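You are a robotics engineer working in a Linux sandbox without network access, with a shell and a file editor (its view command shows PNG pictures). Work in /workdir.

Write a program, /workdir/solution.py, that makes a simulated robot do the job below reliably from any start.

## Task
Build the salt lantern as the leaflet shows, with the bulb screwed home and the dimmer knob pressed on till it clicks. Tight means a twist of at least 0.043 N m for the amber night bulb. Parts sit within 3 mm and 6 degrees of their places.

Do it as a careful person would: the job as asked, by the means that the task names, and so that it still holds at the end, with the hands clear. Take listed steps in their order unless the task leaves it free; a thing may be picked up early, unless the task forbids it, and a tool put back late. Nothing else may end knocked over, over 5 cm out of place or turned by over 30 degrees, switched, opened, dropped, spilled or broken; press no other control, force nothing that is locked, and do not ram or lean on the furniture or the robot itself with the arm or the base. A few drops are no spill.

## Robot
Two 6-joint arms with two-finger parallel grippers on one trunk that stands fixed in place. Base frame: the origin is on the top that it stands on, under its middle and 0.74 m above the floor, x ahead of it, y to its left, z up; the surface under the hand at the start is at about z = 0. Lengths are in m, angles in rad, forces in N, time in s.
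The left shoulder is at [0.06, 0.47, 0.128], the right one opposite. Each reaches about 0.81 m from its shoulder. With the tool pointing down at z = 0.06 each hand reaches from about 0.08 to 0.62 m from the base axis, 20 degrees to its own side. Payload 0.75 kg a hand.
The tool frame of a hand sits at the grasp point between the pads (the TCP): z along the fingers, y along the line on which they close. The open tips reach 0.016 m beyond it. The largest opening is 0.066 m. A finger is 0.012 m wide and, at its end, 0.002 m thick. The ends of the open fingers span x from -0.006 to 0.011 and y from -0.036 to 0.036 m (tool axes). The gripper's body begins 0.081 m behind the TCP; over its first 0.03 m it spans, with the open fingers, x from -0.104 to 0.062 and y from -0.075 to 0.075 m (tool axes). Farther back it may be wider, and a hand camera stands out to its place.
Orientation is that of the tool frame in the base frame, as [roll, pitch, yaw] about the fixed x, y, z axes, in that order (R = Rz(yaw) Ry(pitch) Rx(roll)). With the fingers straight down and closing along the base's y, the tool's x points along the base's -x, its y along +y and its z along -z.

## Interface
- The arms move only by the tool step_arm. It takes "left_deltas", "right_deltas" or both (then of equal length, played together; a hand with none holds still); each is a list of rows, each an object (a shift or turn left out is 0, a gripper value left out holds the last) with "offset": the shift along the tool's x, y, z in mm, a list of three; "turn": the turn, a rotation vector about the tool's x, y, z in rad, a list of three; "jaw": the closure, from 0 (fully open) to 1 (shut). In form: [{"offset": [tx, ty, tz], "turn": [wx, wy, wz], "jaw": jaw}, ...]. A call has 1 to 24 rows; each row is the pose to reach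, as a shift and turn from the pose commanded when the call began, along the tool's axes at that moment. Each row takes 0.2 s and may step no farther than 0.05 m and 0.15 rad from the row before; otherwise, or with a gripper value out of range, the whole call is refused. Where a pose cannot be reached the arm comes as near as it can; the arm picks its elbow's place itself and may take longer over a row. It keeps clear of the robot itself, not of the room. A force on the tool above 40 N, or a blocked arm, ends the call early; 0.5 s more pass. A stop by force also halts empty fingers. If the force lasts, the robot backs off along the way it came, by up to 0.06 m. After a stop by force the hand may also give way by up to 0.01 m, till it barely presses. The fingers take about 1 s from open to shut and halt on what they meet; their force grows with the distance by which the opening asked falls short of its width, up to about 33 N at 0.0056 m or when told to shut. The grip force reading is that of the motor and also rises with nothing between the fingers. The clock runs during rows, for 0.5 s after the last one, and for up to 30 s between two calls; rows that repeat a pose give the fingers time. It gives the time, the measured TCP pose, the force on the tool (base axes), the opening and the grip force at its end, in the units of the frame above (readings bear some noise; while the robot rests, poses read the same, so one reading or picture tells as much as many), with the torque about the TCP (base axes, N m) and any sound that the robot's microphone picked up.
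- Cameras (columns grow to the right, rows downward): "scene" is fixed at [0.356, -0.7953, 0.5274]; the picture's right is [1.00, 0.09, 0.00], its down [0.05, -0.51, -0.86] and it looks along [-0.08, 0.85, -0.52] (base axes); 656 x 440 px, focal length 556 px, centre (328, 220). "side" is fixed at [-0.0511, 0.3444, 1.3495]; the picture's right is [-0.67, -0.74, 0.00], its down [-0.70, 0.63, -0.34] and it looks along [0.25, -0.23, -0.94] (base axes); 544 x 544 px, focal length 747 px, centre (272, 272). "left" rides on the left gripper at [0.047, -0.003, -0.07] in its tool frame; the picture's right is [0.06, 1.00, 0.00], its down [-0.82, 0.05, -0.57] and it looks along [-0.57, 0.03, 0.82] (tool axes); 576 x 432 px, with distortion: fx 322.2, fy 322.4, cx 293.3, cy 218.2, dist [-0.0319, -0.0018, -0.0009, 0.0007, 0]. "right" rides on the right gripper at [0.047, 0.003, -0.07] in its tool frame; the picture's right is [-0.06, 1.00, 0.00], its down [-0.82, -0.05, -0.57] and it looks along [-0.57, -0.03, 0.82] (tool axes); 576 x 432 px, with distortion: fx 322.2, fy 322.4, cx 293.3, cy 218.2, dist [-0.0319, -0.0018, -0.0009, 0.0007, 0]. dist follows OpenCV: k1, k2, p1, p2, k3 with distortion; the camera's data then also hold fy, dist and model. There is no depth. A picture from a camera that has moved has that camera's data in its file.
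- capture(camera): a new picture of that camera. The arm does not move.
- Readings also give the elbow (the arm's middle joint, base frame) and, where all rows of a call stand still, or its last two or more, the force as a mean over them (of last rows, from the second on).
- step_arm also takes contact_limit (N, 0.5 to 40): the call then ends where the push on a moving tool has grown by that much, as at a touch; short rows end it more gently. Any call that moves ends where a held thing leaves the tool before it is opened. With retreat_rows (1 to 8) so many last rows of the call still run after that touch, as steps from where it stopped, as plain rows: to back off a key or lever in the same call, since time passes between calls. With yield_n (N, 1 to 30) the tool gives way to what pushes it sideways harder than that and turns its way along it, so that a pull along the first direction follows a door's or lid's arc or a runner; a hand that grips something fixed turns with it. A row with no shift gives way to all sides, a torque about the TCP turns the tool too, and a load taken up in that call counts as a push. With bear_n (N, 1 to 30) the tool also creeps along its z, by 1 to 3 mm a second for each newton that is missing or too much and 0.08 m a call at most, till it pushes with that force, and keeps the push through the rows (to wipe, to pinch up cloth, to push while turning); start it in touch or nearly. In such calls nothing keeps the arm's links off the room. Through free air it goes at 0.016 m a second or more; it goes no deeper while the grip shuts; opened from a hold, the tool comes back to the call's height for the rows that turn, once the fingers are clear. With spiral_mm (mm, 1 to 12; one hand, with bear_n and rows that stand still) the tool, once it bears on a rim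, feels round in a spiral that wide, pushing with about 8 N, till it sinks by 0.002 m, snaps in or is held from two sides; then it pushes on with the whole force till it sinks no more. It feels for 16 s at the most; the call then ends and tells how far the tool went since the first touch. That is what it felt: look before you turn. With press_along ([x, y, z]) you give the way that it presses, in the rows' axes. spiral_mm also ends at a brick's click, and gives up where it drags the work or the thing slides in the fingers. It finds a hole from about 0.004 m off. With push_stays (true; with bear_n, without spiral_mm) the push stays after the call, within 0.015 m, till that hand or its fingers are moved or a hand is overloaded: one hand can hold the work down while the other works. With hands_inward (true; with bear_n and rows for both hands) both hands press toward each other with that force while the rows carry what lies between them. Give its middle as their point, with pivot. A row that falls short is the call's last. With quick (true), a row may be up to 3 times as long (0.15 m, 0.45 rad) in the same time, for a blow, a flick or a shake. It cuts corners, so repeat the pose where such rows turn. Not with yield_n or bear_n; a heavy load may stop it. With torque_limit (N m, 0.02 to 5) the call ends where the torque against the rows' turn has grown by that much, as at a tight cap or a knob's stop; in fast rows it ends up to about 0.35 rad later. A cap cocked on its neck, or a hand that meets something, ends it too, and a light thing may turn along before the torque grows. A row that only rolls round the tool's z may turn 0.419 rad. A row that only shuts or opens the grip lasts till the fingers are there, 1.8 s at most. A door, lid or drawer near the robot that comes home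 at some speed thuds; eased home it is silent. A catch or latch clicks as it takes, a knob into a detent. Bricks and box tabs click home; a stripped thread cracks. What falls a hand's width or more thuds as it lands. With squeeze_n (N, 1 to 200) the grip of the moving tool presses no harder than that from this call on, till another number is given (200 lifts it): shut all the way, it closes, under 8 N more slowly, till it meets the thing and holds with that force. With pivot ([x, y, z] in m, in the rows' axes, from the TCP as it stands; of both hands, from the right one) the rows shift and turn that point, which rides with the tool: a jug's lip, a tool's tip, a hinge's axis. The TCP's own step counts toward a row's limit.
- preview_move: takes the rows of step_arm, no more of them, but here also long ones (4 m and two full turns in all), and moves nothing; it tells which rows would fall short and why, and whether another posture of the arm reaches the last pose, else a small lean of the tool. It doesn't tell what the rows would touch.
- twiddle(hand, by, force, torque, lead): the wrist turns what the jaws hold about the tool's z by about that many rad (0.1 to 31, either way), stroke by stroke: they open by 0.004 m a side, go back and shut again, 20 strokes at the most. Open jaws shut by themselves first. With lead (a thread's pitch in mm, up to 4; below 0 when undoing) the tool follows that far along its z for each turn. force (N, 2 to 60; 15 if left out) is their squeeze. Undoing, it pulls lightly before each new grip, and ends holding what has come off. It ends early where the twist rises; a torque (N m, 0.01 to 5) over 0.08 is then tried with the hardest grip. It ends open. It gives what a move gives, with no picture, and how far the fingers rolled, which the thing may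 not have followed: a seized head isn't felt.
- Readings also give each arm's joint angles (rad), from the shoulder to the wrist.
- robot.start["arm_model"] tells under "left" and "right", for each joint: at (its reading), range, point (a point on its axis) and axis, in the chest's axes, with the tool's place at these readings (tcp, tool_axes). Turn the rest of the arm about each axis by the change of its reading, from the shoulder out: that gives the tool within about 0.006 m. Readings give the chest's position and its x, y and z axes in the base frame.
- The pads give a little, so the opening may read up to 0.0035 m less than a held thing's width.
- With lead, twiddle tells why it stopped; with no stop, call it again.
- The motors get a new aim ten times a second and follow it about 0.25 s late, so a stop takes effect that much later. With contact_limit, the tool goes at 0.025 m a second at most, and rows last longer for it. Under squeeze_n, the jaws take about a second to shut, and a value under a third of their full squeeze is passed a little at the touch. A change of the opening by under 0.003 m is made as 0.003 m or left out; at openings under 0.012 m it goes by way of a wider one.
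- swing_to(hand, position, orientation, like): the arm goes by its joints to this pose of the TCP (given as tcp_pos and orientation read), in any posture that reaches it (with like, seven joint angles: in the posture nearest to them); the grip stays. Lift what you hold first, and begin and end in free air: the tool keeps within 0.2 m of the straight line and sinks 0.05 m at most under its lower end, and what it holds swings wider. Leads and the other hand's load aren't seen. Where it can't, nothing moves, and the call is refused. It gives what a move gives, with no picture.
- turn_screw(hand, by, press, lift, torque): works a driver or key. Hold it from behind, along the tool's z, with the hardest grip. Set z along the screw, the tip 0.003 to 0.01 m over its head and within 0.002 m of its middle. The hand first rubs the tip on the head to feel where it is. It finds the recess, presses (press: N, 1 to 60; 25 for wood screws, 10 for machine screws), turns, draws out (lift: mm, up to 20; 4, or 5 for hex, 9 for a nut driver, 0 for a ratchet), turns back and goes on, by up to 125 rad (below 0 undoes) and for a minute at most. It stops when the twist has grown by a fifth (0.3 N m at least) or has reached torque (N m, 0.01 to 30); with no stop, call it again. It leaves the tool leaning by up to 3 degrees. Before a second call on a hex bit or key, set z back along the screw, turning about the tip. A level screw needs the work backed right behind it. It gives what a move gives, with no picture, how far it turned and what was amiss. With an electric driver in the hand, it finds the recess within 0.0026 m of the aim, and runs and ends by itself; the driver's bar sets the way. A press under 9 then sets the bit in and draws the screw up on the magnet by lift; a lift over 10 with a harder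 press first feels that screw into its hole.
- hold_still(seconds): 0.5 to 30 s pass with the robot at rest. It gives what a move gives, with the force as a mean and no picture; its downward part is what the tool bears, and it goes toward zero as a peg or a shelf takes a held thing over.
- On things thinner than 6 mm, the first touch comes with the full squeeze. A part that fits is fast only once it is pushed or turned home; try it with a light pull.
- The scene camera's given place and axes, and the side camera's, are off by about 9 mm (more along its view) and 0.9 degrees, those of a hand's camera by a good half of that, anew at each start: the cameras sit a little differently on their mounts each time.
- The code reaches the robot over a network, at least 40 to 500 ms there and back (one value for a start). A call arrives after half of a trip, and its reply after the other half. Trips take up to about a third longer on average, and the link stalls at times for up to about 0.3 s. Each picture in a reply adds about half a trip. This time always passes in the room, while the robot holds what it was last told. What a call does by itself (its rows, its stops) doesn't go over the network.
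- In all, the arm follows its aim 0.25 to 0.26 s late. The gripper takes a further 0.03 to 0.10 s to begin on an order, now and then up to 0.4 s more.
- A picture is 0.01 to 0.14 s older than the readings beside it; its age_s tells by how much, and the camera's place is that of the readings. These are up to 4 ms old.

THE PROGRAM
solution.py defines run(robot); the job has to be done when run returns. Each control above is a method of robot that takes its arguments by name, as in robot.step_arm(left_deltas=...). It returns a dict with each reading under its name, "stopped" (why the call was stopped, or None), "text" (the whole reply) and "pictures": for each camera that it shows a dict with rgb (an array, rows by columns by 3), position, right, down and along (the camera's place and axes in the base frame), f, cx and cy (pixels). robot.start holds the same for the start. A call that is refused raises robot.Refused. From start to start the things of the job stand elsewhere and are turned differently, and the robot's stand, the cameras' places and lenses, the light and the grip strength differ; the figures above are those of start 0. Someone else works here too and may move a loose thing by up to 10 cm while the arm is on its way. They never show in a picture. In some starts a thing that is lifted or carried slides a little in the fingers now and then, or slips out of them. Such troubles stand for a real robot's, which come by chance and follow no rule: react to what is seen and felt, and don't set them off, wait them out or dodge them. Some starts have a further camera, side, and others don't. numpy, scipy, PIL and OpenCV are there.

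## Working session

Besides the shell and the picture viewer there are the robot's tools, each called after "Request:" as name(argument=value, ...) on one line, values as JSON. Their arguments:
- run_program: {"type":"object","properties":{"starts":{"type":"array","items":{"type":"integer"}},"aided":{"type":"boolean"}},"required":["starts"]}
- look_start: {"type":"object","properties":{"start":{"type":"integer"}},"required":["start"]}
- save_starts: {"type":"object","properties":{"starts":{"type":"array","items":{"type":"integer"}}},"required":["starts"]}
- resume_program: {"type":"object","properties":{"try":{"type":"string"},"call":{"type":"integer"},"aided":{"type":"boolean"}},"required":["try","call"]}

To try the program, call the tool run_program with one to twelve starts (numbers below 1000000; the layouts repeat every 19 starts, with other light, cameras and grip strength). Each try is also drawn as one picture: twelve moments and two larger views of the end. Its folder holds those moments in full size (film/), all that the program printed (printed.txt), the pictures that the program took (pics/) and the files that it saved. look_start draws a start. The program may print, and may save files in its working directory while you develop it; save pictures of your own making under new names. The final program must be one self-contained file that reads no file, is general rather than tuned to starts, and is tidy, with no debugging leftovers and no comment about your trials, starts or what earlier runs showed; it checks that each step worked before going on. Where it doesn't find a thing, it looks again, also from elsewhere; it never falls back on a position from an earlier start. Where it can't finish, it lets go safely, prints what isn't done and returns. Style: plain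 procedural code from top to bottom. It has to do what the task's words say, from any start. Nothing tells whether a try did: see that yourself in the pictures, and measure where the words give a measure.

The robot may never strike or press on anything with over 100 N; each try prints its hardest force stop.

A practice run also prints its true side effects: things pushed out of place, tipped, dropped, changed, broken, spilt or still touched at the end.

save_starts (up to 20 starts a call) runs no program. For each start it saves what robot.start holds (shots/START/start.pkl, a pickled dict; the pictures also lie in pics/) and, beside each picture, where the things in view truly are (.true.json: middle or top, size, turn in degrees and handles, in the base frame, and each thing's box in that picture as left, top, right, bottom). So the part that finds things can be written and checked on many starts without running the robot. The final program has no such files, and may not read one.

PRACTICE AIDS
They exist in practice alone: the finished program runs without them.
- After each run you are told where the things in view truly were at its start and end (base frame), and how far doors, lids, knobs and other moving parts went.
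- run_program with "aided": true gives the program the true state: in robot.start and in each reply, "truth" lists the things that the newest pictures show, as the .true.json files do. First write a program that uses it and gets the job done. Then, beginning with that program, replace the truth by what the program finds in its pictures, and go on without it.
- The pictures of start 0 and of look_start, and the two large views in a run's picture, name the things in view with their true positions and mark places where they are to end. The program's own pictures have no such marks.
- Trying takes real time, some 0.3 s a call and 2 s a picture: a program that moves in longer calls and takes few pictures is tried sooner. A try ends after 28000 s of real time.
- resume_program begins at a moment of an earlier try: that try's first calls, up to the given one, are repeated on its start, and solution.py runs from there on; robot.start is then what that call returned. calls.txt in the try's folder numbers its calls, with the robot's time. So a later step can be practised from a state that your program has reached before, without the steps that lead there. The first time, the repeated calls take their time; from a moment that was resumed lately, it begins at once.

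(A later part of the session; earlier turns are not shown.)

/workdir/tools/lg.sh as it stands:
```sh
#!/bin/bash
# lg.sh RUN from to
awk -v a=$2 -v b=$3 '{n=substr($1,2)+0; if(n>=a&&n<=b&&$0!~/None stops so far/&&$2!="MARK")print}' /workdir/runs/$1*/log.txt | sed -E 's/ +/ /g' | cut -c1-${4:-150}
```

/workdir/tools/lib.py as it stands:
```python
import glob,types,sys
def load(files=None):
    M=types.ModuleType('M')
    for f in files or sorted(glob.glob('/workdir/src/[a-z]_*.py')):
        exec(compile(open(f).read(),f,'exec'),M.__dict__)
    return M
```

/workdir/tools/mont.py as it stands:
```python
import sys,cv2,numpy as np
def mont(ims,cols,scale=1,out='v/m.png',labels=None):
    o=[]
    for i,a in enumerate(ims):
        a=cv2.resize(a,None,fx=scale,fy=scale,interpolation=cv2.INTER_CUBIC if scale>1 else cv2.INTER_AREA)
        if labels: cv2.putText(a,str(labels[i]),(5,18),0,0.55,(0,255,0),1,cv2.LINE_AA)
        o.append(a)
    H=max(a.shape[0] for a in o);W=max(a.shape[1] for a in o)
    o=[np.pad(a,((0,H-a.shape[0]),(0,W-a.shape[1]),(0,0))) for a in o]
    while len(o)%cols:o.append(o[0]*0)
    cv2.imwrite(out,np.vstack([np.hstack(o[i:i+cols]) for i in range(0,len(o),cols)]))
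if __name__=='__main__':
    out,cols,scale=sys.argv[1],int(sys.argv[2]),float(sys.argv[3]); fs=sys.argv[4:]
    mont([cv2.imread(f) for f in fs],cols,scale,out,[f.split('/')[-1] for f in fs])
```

```bash
cd /workdir; cat src/e_move.py; cat src/c_parts.py
```

```text
# ---------------------------------------------------------------- moving
# Friction makes each joint rest short of its aim. An arm keeps its 'aim' (what the motors were told) and the 'lags'
# that it has met lately: reading less aim, in one row after going back and in one after going forth.

USUAL_LAGS = np.array([[3.5, 24.0, 14.0, 2.0, 3.0, 2.5], [-3.5, 4.0, -1.0, -2.0, -3.0, -2.5]]) * 1e-3
STIFFNESS = np.array([100.0, 330.0, 250.0, 40.0, 80.0, 40.0])


def read_tool(reply, hand):
    return pose(reply[hand + '_tcp_pos'], Rotation.from_euler('xyz', reply[hand + '_orientation']).as_matrix())


def listen(job, reply):
    job['clicked'] |= 'snap' in reply['text']
    return reply


def take_in(job, reply):
    job['reply'] = reply
    listen(job, reply)
    for hand in HANDS:
        job[hand]['q'] = joints_of(hand, read_tool(reply, hand))
        job[hand]['gap'] = reply[hand + '_finger_gap']
    place_arms(job)
    return reply


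def lose_aim(job, hand):
    """After a call that ended by itself, the motors' aim is only roughly known."""
    job[hand].update(aim=job[hand]['q'], lags=USUAL_LAGS.copy(), lost=True)


def renew_aim(job, hand):
    """Makes the motors' aim known again, in free air."""
    arm = job[hand]
    tool = links_of(hand, arm['q'])[2]
    lose_aim(job, hand)
    take_in(job, job['robot'].swing_to(hand=hand, position=tool[:3, 3].tolist(), like=job['reply'][hand + '_joint angles'],
                                       orientation=Rotation.from_matrix(tool[:3, :3]).as_euler('xyz').tolist()))
    arm['lost'] = False


def load_of(job, hand):
    return next((name for name, f in job['scene'].items() if f['parent'] == hand and f['form'] is not None), None)


def held_part(job):
    return load_of(job, 'left') or load_of(job, 'right')


def forget(job, name):
    job['last seen'][name] = world_of(job['scene'], name)
    del job['scene'][name]


def check_load(job, hand):
    name = load_of(job, hand)
    if name and job[hand]['gap'] < job['scene'][name]['width'] - 0.007:
        forget(job, name)
        raise Setback(f'the {kind_of(name)} slipped out of the fingers')


def send(job, hand, aims, jaw=None, **options):
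    """Plays joint aims as rows. Tells whether all of them ran."""
    arm = job[hand]
    for first in range(0, len(aims), 24):
        part = np.array(aims[first:first + 24])
        steps = inv(links_of(hand, arm['aim'])[2]) @ links_of(hand, part)[2]
        rows = [{'offset': (s[:3, 3] / MM).tolist(), 'turn': rotvec(s[:3, :3]).tolist()} for s in steps]
        if jaw is not None:
            rows[0]['jaw'] = float(jaw)
        reply = take_in(job, job['robot'].step_arm(**{hand + '_deltas': rows}, **options))
        arm['aim'] = part[-1]
        if reply['stopped']:
            lose_aim(job, hand)
        for each in HANDS:
            check_load(job, each)
        if reply['stopped']:
            return False
    return True


def in_steps(hand, start, end, stride):
    """Joint angles from start to end, so close that the tool goes at most stride a step."""
    tools = links_of(hand, np.linspace(start, end, 9))[2]
    moves = np.linalg.norm(np.diff(tools[:, :3, 3], axis=0), axis=1).max()
    turns = np.linalg.norm(rotvec(np.swapaxes(tools[:-1, :3, :3], 1, 2) @ tools[1:, :3, :3]), axis=1).max()
    return np.linspace(start, end, int(8 * max(moves / stride, turns / min(0.115, 5 * stride))) + 2)[1:]


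def glide(job, hand, goals, stride=0.03, rest=1, free=True, **options):
    """Goes through these readings, making up for the joints' friction. In free air it learns the lags at the end."""
    arm = job[hand]
    at, aims, way, lag = arm['q'], [arm['aim']], np.zeros(6), arm['q'] - arm['aim']
    for goal in goals:
        moves = np.abs(goal - at) > 0.8e-3
        way = np.where(moves, np.sign(goal - at), way)
        lag = np.where(moves, np.where(way > 0, arm['lags'][1], arm['lags'][0]), lag)
        bend = np.clip((min(at[2], goal[2]) - 0.3) / 0.6, 0.35, 1)
        steps = in_steps(hand, at, goal, min(stride, 0.03 * bend)) - lag
        aims += list(in_steps(hand, aims[-1], steps[0], 0.045)) + list(steps[1:])
        at = goal
    last = aims.pop()
    if len(aims) > 1 and np.abs(aims[1] - aims[0]).max() > 0.02:
        aims[1:1] = [aims[0] + part * (aims[1] - aims[0]) for part in (0.15, 0.5)]
    if np.abs(last - aims[-1]).max() > 0.02:
        aims += [last + part * (aims[-1] - last) for part in (0.4, 0.12)]
    done = send(job, hand, aims[1:] + [last] * (1 + rest), **options)
    if done and free:
        if np.abs(arm['q'] - arm['aim']).max() > 0.08:
            lose_aim(job, hand)
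            return False
        arm['lags'] += 0.55 * (arm['q'] - arm['aim'] - arm['lags']) * np.array([way < 0, way > 0])
    return done


def slide(job, hand, target, stride=0.01, **options):
    """Takes the tool straight to a true pose."""
    start = true_tool(job, hand)
    count = int(np.linalg.norm(target[:3, 3] - start[:3, 3]) / 0.02) + 1
    goals = joints_to(job, hand, np.array([blend(start, target, (k + 1) / count) for k in range(count)]))
    return glide(job, hand, goals, stride, **options)


def slopes_of(measure, q):
    return np.column_stack([(measure(q + 1e-5 * step) - measure(q)) / 1e-5 for step in np.eye(6)])


def steer(job, hand, target, tip, within=0.3 * MM, tries=5):
    """Swings the hand about its wrist, whose joints move finest, till the tip (a point in the tool's axes) is over
    where the target would put it, and the heading is the target's."""
    def error(q):
        tool = true_tool(job, hand, q)
        return np.r_[(apply(tool, tip) - apply(target, tip))[:2], 0.05 * rotvec(tool[:3, :3] @ target[:3, :3].T)[2]]

    for _ in range(tries):
        q = job[hand]['q']
        if np.linalg.norm(error(q)) < within:
            break
        slopes = slopes_of(error, q) * (0, 0, 0, 1, 1, 1)
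        step = slopes.T @ np.linalg.solve(slopes @ slopes.T + 1e-4 * np.eye(3), error(q))
        glide(job, hand, [q - np.clip(step, -0.03, 0.03)])


def bear_down(job, hand, force, tip, rows=5):
    """Adds this much push, straight down at the tip, to what the arm exerts. It keeps the arm from pushing aside."""
    arm = job[hand]
    give = -force * slopes_of(lambda q: apply(true_tool(job, hand, q), tip), arm['q'])[2] / STIFFNESS
    return send(job, hand, [arm['aim'] + give * min(1, (k + 1) / rows) for k in range(rows + 2)])


def set_jaw(job, hand, gap, **options):
    send(job, hand, [job[hand]['aim']] * 2, jaw=np.clip(1 - gap / WIDEST, 0, 1), **options)


# ---------------------------------------------------------------- keeping clear

def room_shape():
    return shape(solids=[block(0.3, 0, 3, 3, -1, 0), rod(0, 0, 0.05, 0, 0.05), block(-0.06, 0, 0.17, 0.09, 0, 0.6),
                         block(0.04, -0.47, 0.24, 0.21, 0, 0.025), block(0.04, 0.47, 0.24, 0.21, 0, 0.025),
                         block(1.2, 0, 1, 3, 0, 2)])


def sides_shape():
    """The wall to the left of the board and the space to be left alone on its right."""
    return shape(solids=[block(0.3, 1.13, 3, 1, 0, 2), block(0.3, -1.18, 3, 1, 0, 0.25)])


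def obstacles(job, hand, without=()):
    """The solids of everything but this arm, what it holds and the things named."""
    scene, rows = job['scene'], []
    for name, f in scene.items():
        if f['form'] is not None and name not in without and kind_of(chain(scene, name)[-1]) != hand:
            T = world_of(scene, name)
            wider = 0.012 if kind_of(name) in HANDS else f.get('margin', 0.0)
            rows += [np.r_[apply(T, s[:3]), T[:3, :3].ravel(), s[3:6] + wider, s[6]] for s in f['form']['solids']]
    return np.array(rows)


def depth_to(solids, points):
    """The distance from each point to the nearest solid."""
    axes = solids[:, 3:12].reshape(-1, 3, 3)
    local = np.abs((points @ axes.transpose(1, 0, 2).reshape(3, -1)).reshape(len(points), -1, 3)
                   - np.einsum('mi,mij->mj', solids[:, :3], axes))
    out = local - solids[:, 12:15]
    is_round = solids[:, 15] > 0
    out[:, is_round, 0] = np.hypot(local[:, is_round, 0], local[:, is_round, 1]) - solids[is_round, 12]
    out[:, is_round, 1] = -1
    return (np.sqrt((np.maximum(out, 0) ** 2).sum(2)) + np.minimum(out.max(2), 0)).min(1)


def part_balls(kind, at):
    solids = SHAPES[kind]['solids']
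    low, high = (solids[:, :3] - solids[:, 3:6]).min(0), (solids[:, :3] + solids[:, 3:6]).max(0)
    points = np.column_stack(grid_of(*[np.linspace(a, b, int((b - a) / 0.03) + 2) for a, b in zip(low, high)]))
    return np.c_[apply(at, points), np.full(len(points), 0.004)]


def load_balls(job, hand):
    """Balls that cover what the hand holds, in the tool's axes."""
    name = load_of(job, hand)
    return part_balls(kind_of(name), job['scene'][name]['at']) if name else np.zeros((0, 4))


def clearances(job, hand, q, solids, balls):
    """For each row of joint angles, how near the arm with these balls on its tool comes to the solids."""
    elbow, wrist, tool = true_links(job['fix'], hand, np.atleast_2d(q))
    crook = SHOULDER[hand] + spun(np.atleast_2d(q)[:, 0], 2) @ spun(np.atleast_2d(q)[:, 1], 1) @ (UPPER_ARM * UP)
    limbs = np.stack([wrist + part * (elbow - wrist) for part in np.linspace(0.15, 1, 6)] + [crook], 1)
    points = np.concatenate([apply(tool, balls[:, :3]), limbs], 1)
    radii = np.r_[balls[:, 3], np.full(7, 0.045)]
    return (depth_to(solids, points.reshape(-1, 3)).reshape(len(points), -1) - radii).min(1)


def grow_route(dice, starts, goals, is_free):
    """Grows a tree of random steps from the ways that lead out of each end, till the two meet."""
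    trees = starts, goals
    for k in range(900):
        grown, other = trees[k % 2], trees[1 - k % 2]
        aim = dice.normal(trees[dice.integers(2)][0][0], dice.choice((0.3, 0.8)))
        way = min(grown, key=lambda way: np.abs(way[-1] - aim).sum())
        step = way[-1] + (aim - way[-1]) * min(1, 0.3 / np.abs(aim - way[-1]).max())
        if np.isfinite(strain_of(step)) and is_free(way[-1], step):
            grown.append(way + [step])
            back = min(other, key=lambda way: np.abs(way[-1] - step).sum())
            if is_free(step, back[-1]):
                return (grown[-1] + back[::-1])[::1 - 2 * (k % 2)]
    return None


def straightened(route, is_free):
    """The stops of a route after its first, without those that can be left out."""
    stops, at = [], 0
    while at < len(route) - 1:
        at = next(k for k in range(len(route) - 1, at, -1) if k == at + 1 or is_free(route[at], route[k]))
        stops.append(route[at])
    return stops


def find_route(job, hand, goal):
    """Joint angles to go through that keep clear of everything, or None."""
    start = job[hand]['q']
    solids = obstacles(job, hand)
    balls = np.vstack([hand_balls(job[hand]['gap']), load_balls(job, hand)])
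    at_start, at_goal = clearances(job, hand, np.array([start, goal]), solids, balls)

    def is_free(a, b):
        steps = in_steps(hand, a, b, 0.015)
        tcp = links_of(hand, np.vstack([steps, start, goal]))[2][:, :3, 3]
        need = np.minimum(at_start + 0.25 * np.linalg.norm(tcp[:-2] - tcp[-2], axis=1),
                          at_goal + 0.25 * np.linalg.norm(tcp[:-2] - tcp[-1], axis=1))
        need = np.minimum(need - 0.002, 0.025)
        return all((clearances(job, hand, steps[k::4], solids, balls) > need[k::4]).all()
                   for k in range(min(4, len(steps))))

    def raised(q):
        tool = true_tool(job, hand, q)
        inward = unit((SHOULDER[hand] - tool[:3, 3]) * (1, 1, 0))
        ways = (UP, UP + 0.5 * inward, UP + 1.2 * inward, -tool[:3, 2])
        ups = [joints_to(job, hand, pose(rise * way) @ tool) for rise in (0.03, 0.07, 0.12, 0.18) for way in ways]
        return [q] + [up for up in ups if np.isfinite(strain_of(up)) and is_free(q, up)]

    if is_free(start, goal):
        return [goal]
    outs, ins = raised(start), raised(goal)
    pairs = sorted([(a, b) for a in outs for b in ins], key=lambda p: np.abs(p[0] - start).sum() + np.abs(p[1] - goal).sum())
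    for a, b in pairs[1:60]:
        if is_free(a, b):
            return [a, b, goal]
    route = grow_route(job['dice'], [[start, a] for a in outs], [[goal, b] for b in ins], is_free)
    return route and straightened(route, is_free)


def travel(job, hand, goal, **options):
    """Goes round everything to these readings. Tells whether it got there."""
    for _ in range(2):
        if job[hand]['lost']:
            renew_aim(job, hand)
        route = find_route(job, hand, goal)
        if route is None:
            return False
        job[hand]['lags'] = (job[hand]['lags'] + USUAL_LAGS) / 2
        if glide(job, hand, route, rest=2, **options):
            return True
    return False
# ---------------------------------------------------------------- the kit
# The board's axes: x away from the robot, origin under the mat's middle. The plinth's origin is the foot of its
# socket. Every other part has its origin in the middle of its underside and stands along z as it is built in.

CORNERS = ((1, -1), (1, 1), (-1, 1), (-1, -1))
MAT_TOP = 0.006
RACK_TOP = 0.021
PLINTH_HIGH = 0.030
POST_REACH = 0.054
HOLE_DEEP = 0.014
POST_HIGH = 0.116
TILE_HIGH = 0.100
ROOF_HIGH = 0.012
SOCKET_HIGH = 0.026
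SHAFT_AT = -0.096
SHAFT_HIGH = 0.0075
STAND_AT = (-0.080, -0.145)
POSTS_AT = [(0.050 + 0.035 * a, -0.185 + 0.035 * b) for a, b in CORNERS]
TILES_AT = [(x, 0.175) for x in (-0.075, -0.025, 0.025, 0.075)]
ROOF_AT = (-0.020, 0.335, 0.020)


def board_shape():
    blocks = [(0.050, -0.185, 0.120, 0.120), (*STAND_AT, 0.040, 0.040), (0.0, 0.175, 0.190, 0.120)]
    return shape([pit(rectangle(0, 0, 0.280, 0.840), MAT_TOP), circle(*STAND_AT, RACK_TOP, 0.0073, 12)]
                 + [prism(rectangle(*b), MAT_TOP, RACK_TOP, 4 * MM, False) for b in blocks]
                 + [pit(rectangle(*at, 0.0294, 0.0294), RACK_TOP, 4 * MM) for at in POSTS_AT],
                 [block(*b, 0, RACK_TOP) for b in blocks] + [block(0, 0, 0.280, 0.840, 0, MAT_TOP)])


def plinth_shape():
    slab = (0, -0.018, 0.164, 0.200)
    return shape([prism(rectangle(*slab), -PLINTH_HIGH, 0, 4 * MM, False), circle(0, 0, SOCKET_HIGH, 0.0073, 16)]
                 + [pit(rectangle(a * POST_REACH, b * POST_REACH, 0.0272, 0.0272), 0) for a, b in CORNERS],
                 [block(*slab, -PLINTH_HIGH, 0), rod(0, 0, 0.0102, 0, SOCKET_HIGH),
                  rod(0, SHAFT_AT, 0.0027, 0, SHAFT_HIGH)],
                 [lathe(0, 0, [(0.0102, 0), (0.0102, SOCKET_HIGH)], 3 * MM),
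                  lathe(0, SHAFT_AT, [(0.0027, 0), (0.0027, SHAFT_HIGH)])])


def post_shape():
    """Its grooves open to -x and +y."""
    w, near, far, deep, top = 0.013, -0.0045, 0.0089, 0.005, POST_HIGH
    outline = [(-w, -w), (w, -w), (w, w), (far, w), (far, w - deep), (near, w - deep), (near, w),
               (-w, w), (-w, -near), (deep - w, -near), (deep - w, -far), (-w, -far)]
    return shape([prism(outline, 0, top, 2.7 * MM)],
                 [block(deep / 2, -deep / 2, 2 * w - deep, 2 * w - deep, 0, top),
                  block((near - w) / 2, (w - near) / 2, w + near, w + near, 0, top),
                  block((w + far) / 2, 0, w - far, 2 * w, 0, top), block(0, -(w + far) / 2, 2 * w, w - far, 0, top),
                  rod(0, 0, 0.004, top, top + 0.010)],
                 [lathe(0, 0, [(0.004, top), (0.004, top + 0.010)], 2.6 * MM)])


def tile_shape():
    return shape([prism(rectangle(0, 0, 0.012, 0.090), 0, TILE_HIGH, 3 * MM)],
                 [block(0, 0, 0.011, 0.089, 0.0005, TILE_HIGH - 0.0005)], rounding=0.0015)


def roof_shape():
    return shape([prism(rectangle(0, 0, 0.146, 0.146), 0, ROOF_HIGH, 4 * MM), circle(0, 0, ROOF_HIGH, 0.0216, 30)]
                 + [circle(a * POST_REACH, b * POST_REACH, ROOF_HIGH, 0.0046, 10) for a, b in CORNERS],
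                 [block(0, 0, 0.146, 0.146, 0, ROOF_HIGH)])


def leaflet_shape(wide=0.210):
    """It leans back from its lower edge, which runs along y. Its last picture is a dark oblong."""
    back, high = 0.180, 0.268
    slope, face = unit((back, 0, high)), unit((-high, 0, back))
    edges = []
    for outline in (rectangle(0, 0.1614, 2 * wide, 0.3228), rectangle(-0.1485, 0.0643, 0.086, 0.1025)):
        ring = [(0, y, 0) + up * slope for y, up in outline]
        edges += [edge(a, b, face, face) for a, b in zip(ring, ring[1:] + ring[:1])]
    return shape(edges, [block(back * (1 + s) / 2, 0, back * (1 - s), 2 * wide, high * (s - 1 / 12), high * s)
                         for s in np.arange(1, 12) / 12])


def knob_shape():
    return shape([circle(0, 0, 0.016, 0.0116, 30), circle(0, 0, 0, 0.003, 8, -UP)], [rod(0, 0, 0.0127, 0, 0.015)],
                 [lathe(0, 0, MM * np.array([(12.4, 0.5), (12.9, 1.5), (12.9, 14.6), (11.6, 16)]))])


def reflector_shape():
    return shape([circle(0, 0, 0.012, 0.022, 36), circle(0, 0, 0.004, 0.011, 22), circle(0, 0, 0, 0.011, 22, -UP)],
                 [rod(0, 0, 0.026, 0, 0.004)],
                 [lathe(0, 0, [(0.026, 0), (0.026, 0.012)], 2.5 * MM)])


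BULB_GLASS = MM * np.array([(10.5, 14.2), (13.1, 22), (13.1, 46.8), (11.2, 54), (7.1, 58), (1.3, 60)])
END_FOR_END = shift(z=0.074) @ turn(x=np.pi)
TILE_OVER = shift(z=TILE_HIGH) @ turn(x=np.pi)


def bulb_shape():
    return shape([], [rod(0, 0, 0.010, 0.015, 0.054), rod(0, 0, 0.0124, 0.022, 0.047), rod(0, 0, 0.0055, 0, 0.059)],
                 [lathe(0, 0, BULB_GLASS, 1.7 * MM), lathe(0, 0, MM * np.array([(3, 0), (6.5, 2), (6.5, 20)]), 2.2 * MM)])


def dome_shape():
    """It has a spigot under its body."""
    body = MM * np.array([(26.85, 8.1), (26.95, 12), (26.95, 20), (25.95, 24), (24.9, 28), (22.3, 32), (19.8, 35),
                          (16.5, 38), (12.8, 40), (0, 43)])
    return shape([], [rod(0, 0, 0.0258, 0.008, 0.022), rod(0, 0, 0.019, 0.008, 0.034), rod(0, 0, 0.010, 0.008, 0.040),
                      rod(0, 0, 0.020, 0, 0.008)],
                 [lathe(0, 0, body), lathe(0, 0, [(0.0201, 0), (0.0201, 0.011)], 3 * MM)])


SHAPES = {'board': board_shape(), 'plinth': plinth_shape(), 'post': post_shape(), 'tile': tile_shape(),
          'roof': roof_shape(), 'leaflet': leaflet_shape(), 'knob': knob_shape(), 'reflector': reflector_shape(),
          'bulb': bulb_shape(), 'dome': dome_shape()}


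PARTS = ['knob', 'reflector', 'bulb', 'roof', 'dome'] + [f'{kind} {k}' for kind in ('post', 'tile') for k in range(4)]


def kind_of(name):
    return name.split()[0]
```

```bash
cd /workdir; tools/lg.sh 033_start109 270 339 200 | head -80; cat tools/rr.py | head -60
```

```text
[272] BUILT post 3 3 [-0.2 -0.5 -2.8 -0.4 0.3 0.5] 0.97/122
[275] PICK post 1 right tilt 20 z 72
[279] eye post 1 [-0.6 0.9 0. -0.2 -0.1 -0. ] 0.87/62
[281] eye post 1 [-0.3 0.2 -0. -0. -0. 0.1] 0.93/76
[284] got [ 1.1 0. -0.2] F [1.8 1. 5.7] gap 24.8
[286] look off slip [-0.6 -0.3 -2. -0. -1. 0.2] 0.97/33
[290] carry off [ 0.3 -0.4 0.4 -0.1 -0.1 -0. ] F [-1.8 -3.2 -1.5] gap 24.8
[291] carry off [ 1.3 -1.5 -0.5 -0.2 -0. -0.3] F [-2.1 -2.9 -0.1] gap 24.8
[293] look off [ 2.6 0.1 -0.3 0.2 -0.5 -0.1] slip [-0.2 0.2 -2.2 -0.5 -0.5 -0.1] 0.79/122
[295] carry off [ 3.4 -0.9 1.8 0.4 -0.4 0.2] F [-2.2 -3.1 1.8] gap 24.8
[297] look off [ 3.4 3.4 1.5 4. -0.5 -0.4] slip [-0.4 -0. -2. -0.8 3. 0.3] 0.80/89
[297] ENTER post 1 True 9.16
[298] carry off [ 0.4 0. 1.2 0.3 -0.2 0.4] F [-3.1 -4.3 1.4] gap 24.8
[300] look off [ 0.5 -0.1 1.4 0. -0.2 0.3] slip [-0.3 0. -2. -0.8 2.8 0.3] 0.87/69
[304] BUILT post 1 1 [ 0.1 -0.3 0.6 -0.1 0. -0.2] 0.94/107
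[306] PICK post 0 right tilt 0 z 72
[309] eye post 0 [-0. 0.3 -0. -0.1 -0. -0.3] 0.92/112
[311] eye post 0 [-0. -0. -0. 0. 0. 0.] 0.92/110
[314] got [0. 0. 0.5] F [0.3 0.1 5.7] gap 24.8
[316] look off slip [-0.2 -0.1 -1. 0.5 0.1 -0.4] 0.84/98
[323] carry off [-0.5 -0.9 -0.7 -0.2 0. -0.4] F [-1.3 -3.2 -1.4] gap 24.8
[324] carry off [ 0. -0.8 0.3 -0.1 -0.1 0.2] F [-2.2 -3.1 -1.2] gap 24.8
[326] look off [-0.5 -0.8 -0. -0.3 -0.3 -0. ] slip [ 0.3 -0.1 -1.3 0.4 0.1 -0.2] 0.86/195
[328] carry off [-2.2 1.6 2.6 0.7 0.9 0.2] F [-0.9 -1.6 0.3] gap 24.8
[330] look off [-3. 2.7 2.2 1.8 1.3 -0.1] slip [-0.1 -0.2 -1. 0.8 1.2 0.1] 0.85/163
[330] ENTER post 0 True 8.27
[331] carry off [-0.2 -0.2 0.8 0.4 0. 0.2] F [-2.7 -4.9 1. ] gap 24.8
[333] look off [-0.4 -0.1 1.1 0.3 0.3 -0.2] slip [-0.2 -0.2 -1. 0.9 1.1 0.5] 0.85/162
[337] BUILT post 0 0 [-0.3 0.1 -0.4 0.1 0.1 -0.6] 0.91/228
[339] PICK tile 0 left tilt -20 z 70
"""offline access to a harness run"""
import sys;sys.path.insert(0,'/workdir/tools')
import lib,glob,pickle,cv2,numpy as np
from mont import mont
import dbg
M=lib.load(sorted(glob.glob('/workdir/src/[a-z]_*.py'))+['/workdir/dev/harness.py']);globals().update({k:v for k,v in M.__dict__.items() if k[0]!='_'})
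def load(run):
    return pickle.load(open(glob.glob(f'/workdir/runs/{run}*')[0]+'/log.pkl','rb'))
def picture(D,n):
    c=[c for c in D['calls'] if c[0]==n][0];(h,p),=c[3]['pictures'].items()
    return h,{**p,'rgb':cv2.imdecode(p['png'],1)}
def at_look(D,n,after=True):
    n,hands,a,b=[l for l in D['looks'] if l[0]>=n][0];job=unslim(b if after else a);views={}
    for k,h in enumerate(hands):
        h,p=picture(D,n-len(hands)+1+k);v=make_view(p);job[h]['view']=mask_fingers(v,job[h]['mount'],job[h]['gap']);views[h+' eye']=v
        job[h]['q']=unslim(b)[h]['q']
    place_arms(job)
    return job,views
def show(run,ns,cols=2,scale=1.3,crop=None,dots=True,out='v/a.png'):
    D=load(run);ims=[];lab=[]
    for n in ns or [l[0] for l in D['looks']]:
        job,views=at_look(D,n)
        for e,v in views.items():
            a=dbg.draw(M,job['scene'] if dots else {e:frame(np.eye(4))},e,v,scale)
            if crop: a=a[int(crop[1]*scale):int(crop[3]*scale),int(crop[0]*scale):int(crop[2]*scale)]
            ims.append(a);lab.append(f'{n} {e}')
    mont(ims,cols,1,out,lab)
if __name__=='__main__':
    import argparse;p=argparse.ArgumentParser();p.add_argument('run');p.add_argument('ns',type=int,nargs='*');p.add_argument('-c',type=int,default=2);p.add_argument('-s',type=float,default=1.2);p.add_argument('-x',type=int,nargs=4);p.add_argument('-n',action='store_true');a=p.parse_args()
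    show(a.run,a.ns,a.c,a.s,a.x,not a.n)
```

```bash
cd /workdir; python3 tools/rr.py 033_start109 358 366 -c 2 -s 1.3; cp v/a.png v/a1.png;  python3 tools/rr.py 033_start109 380 408 -c 2 -s 1.3; cp v/a.png v/a2.png; python3 tools/rr.py 033_start109 422 436 -c 2 -s 1.3; cp v/a.png v/a3.png
```

```text
(no output)
```

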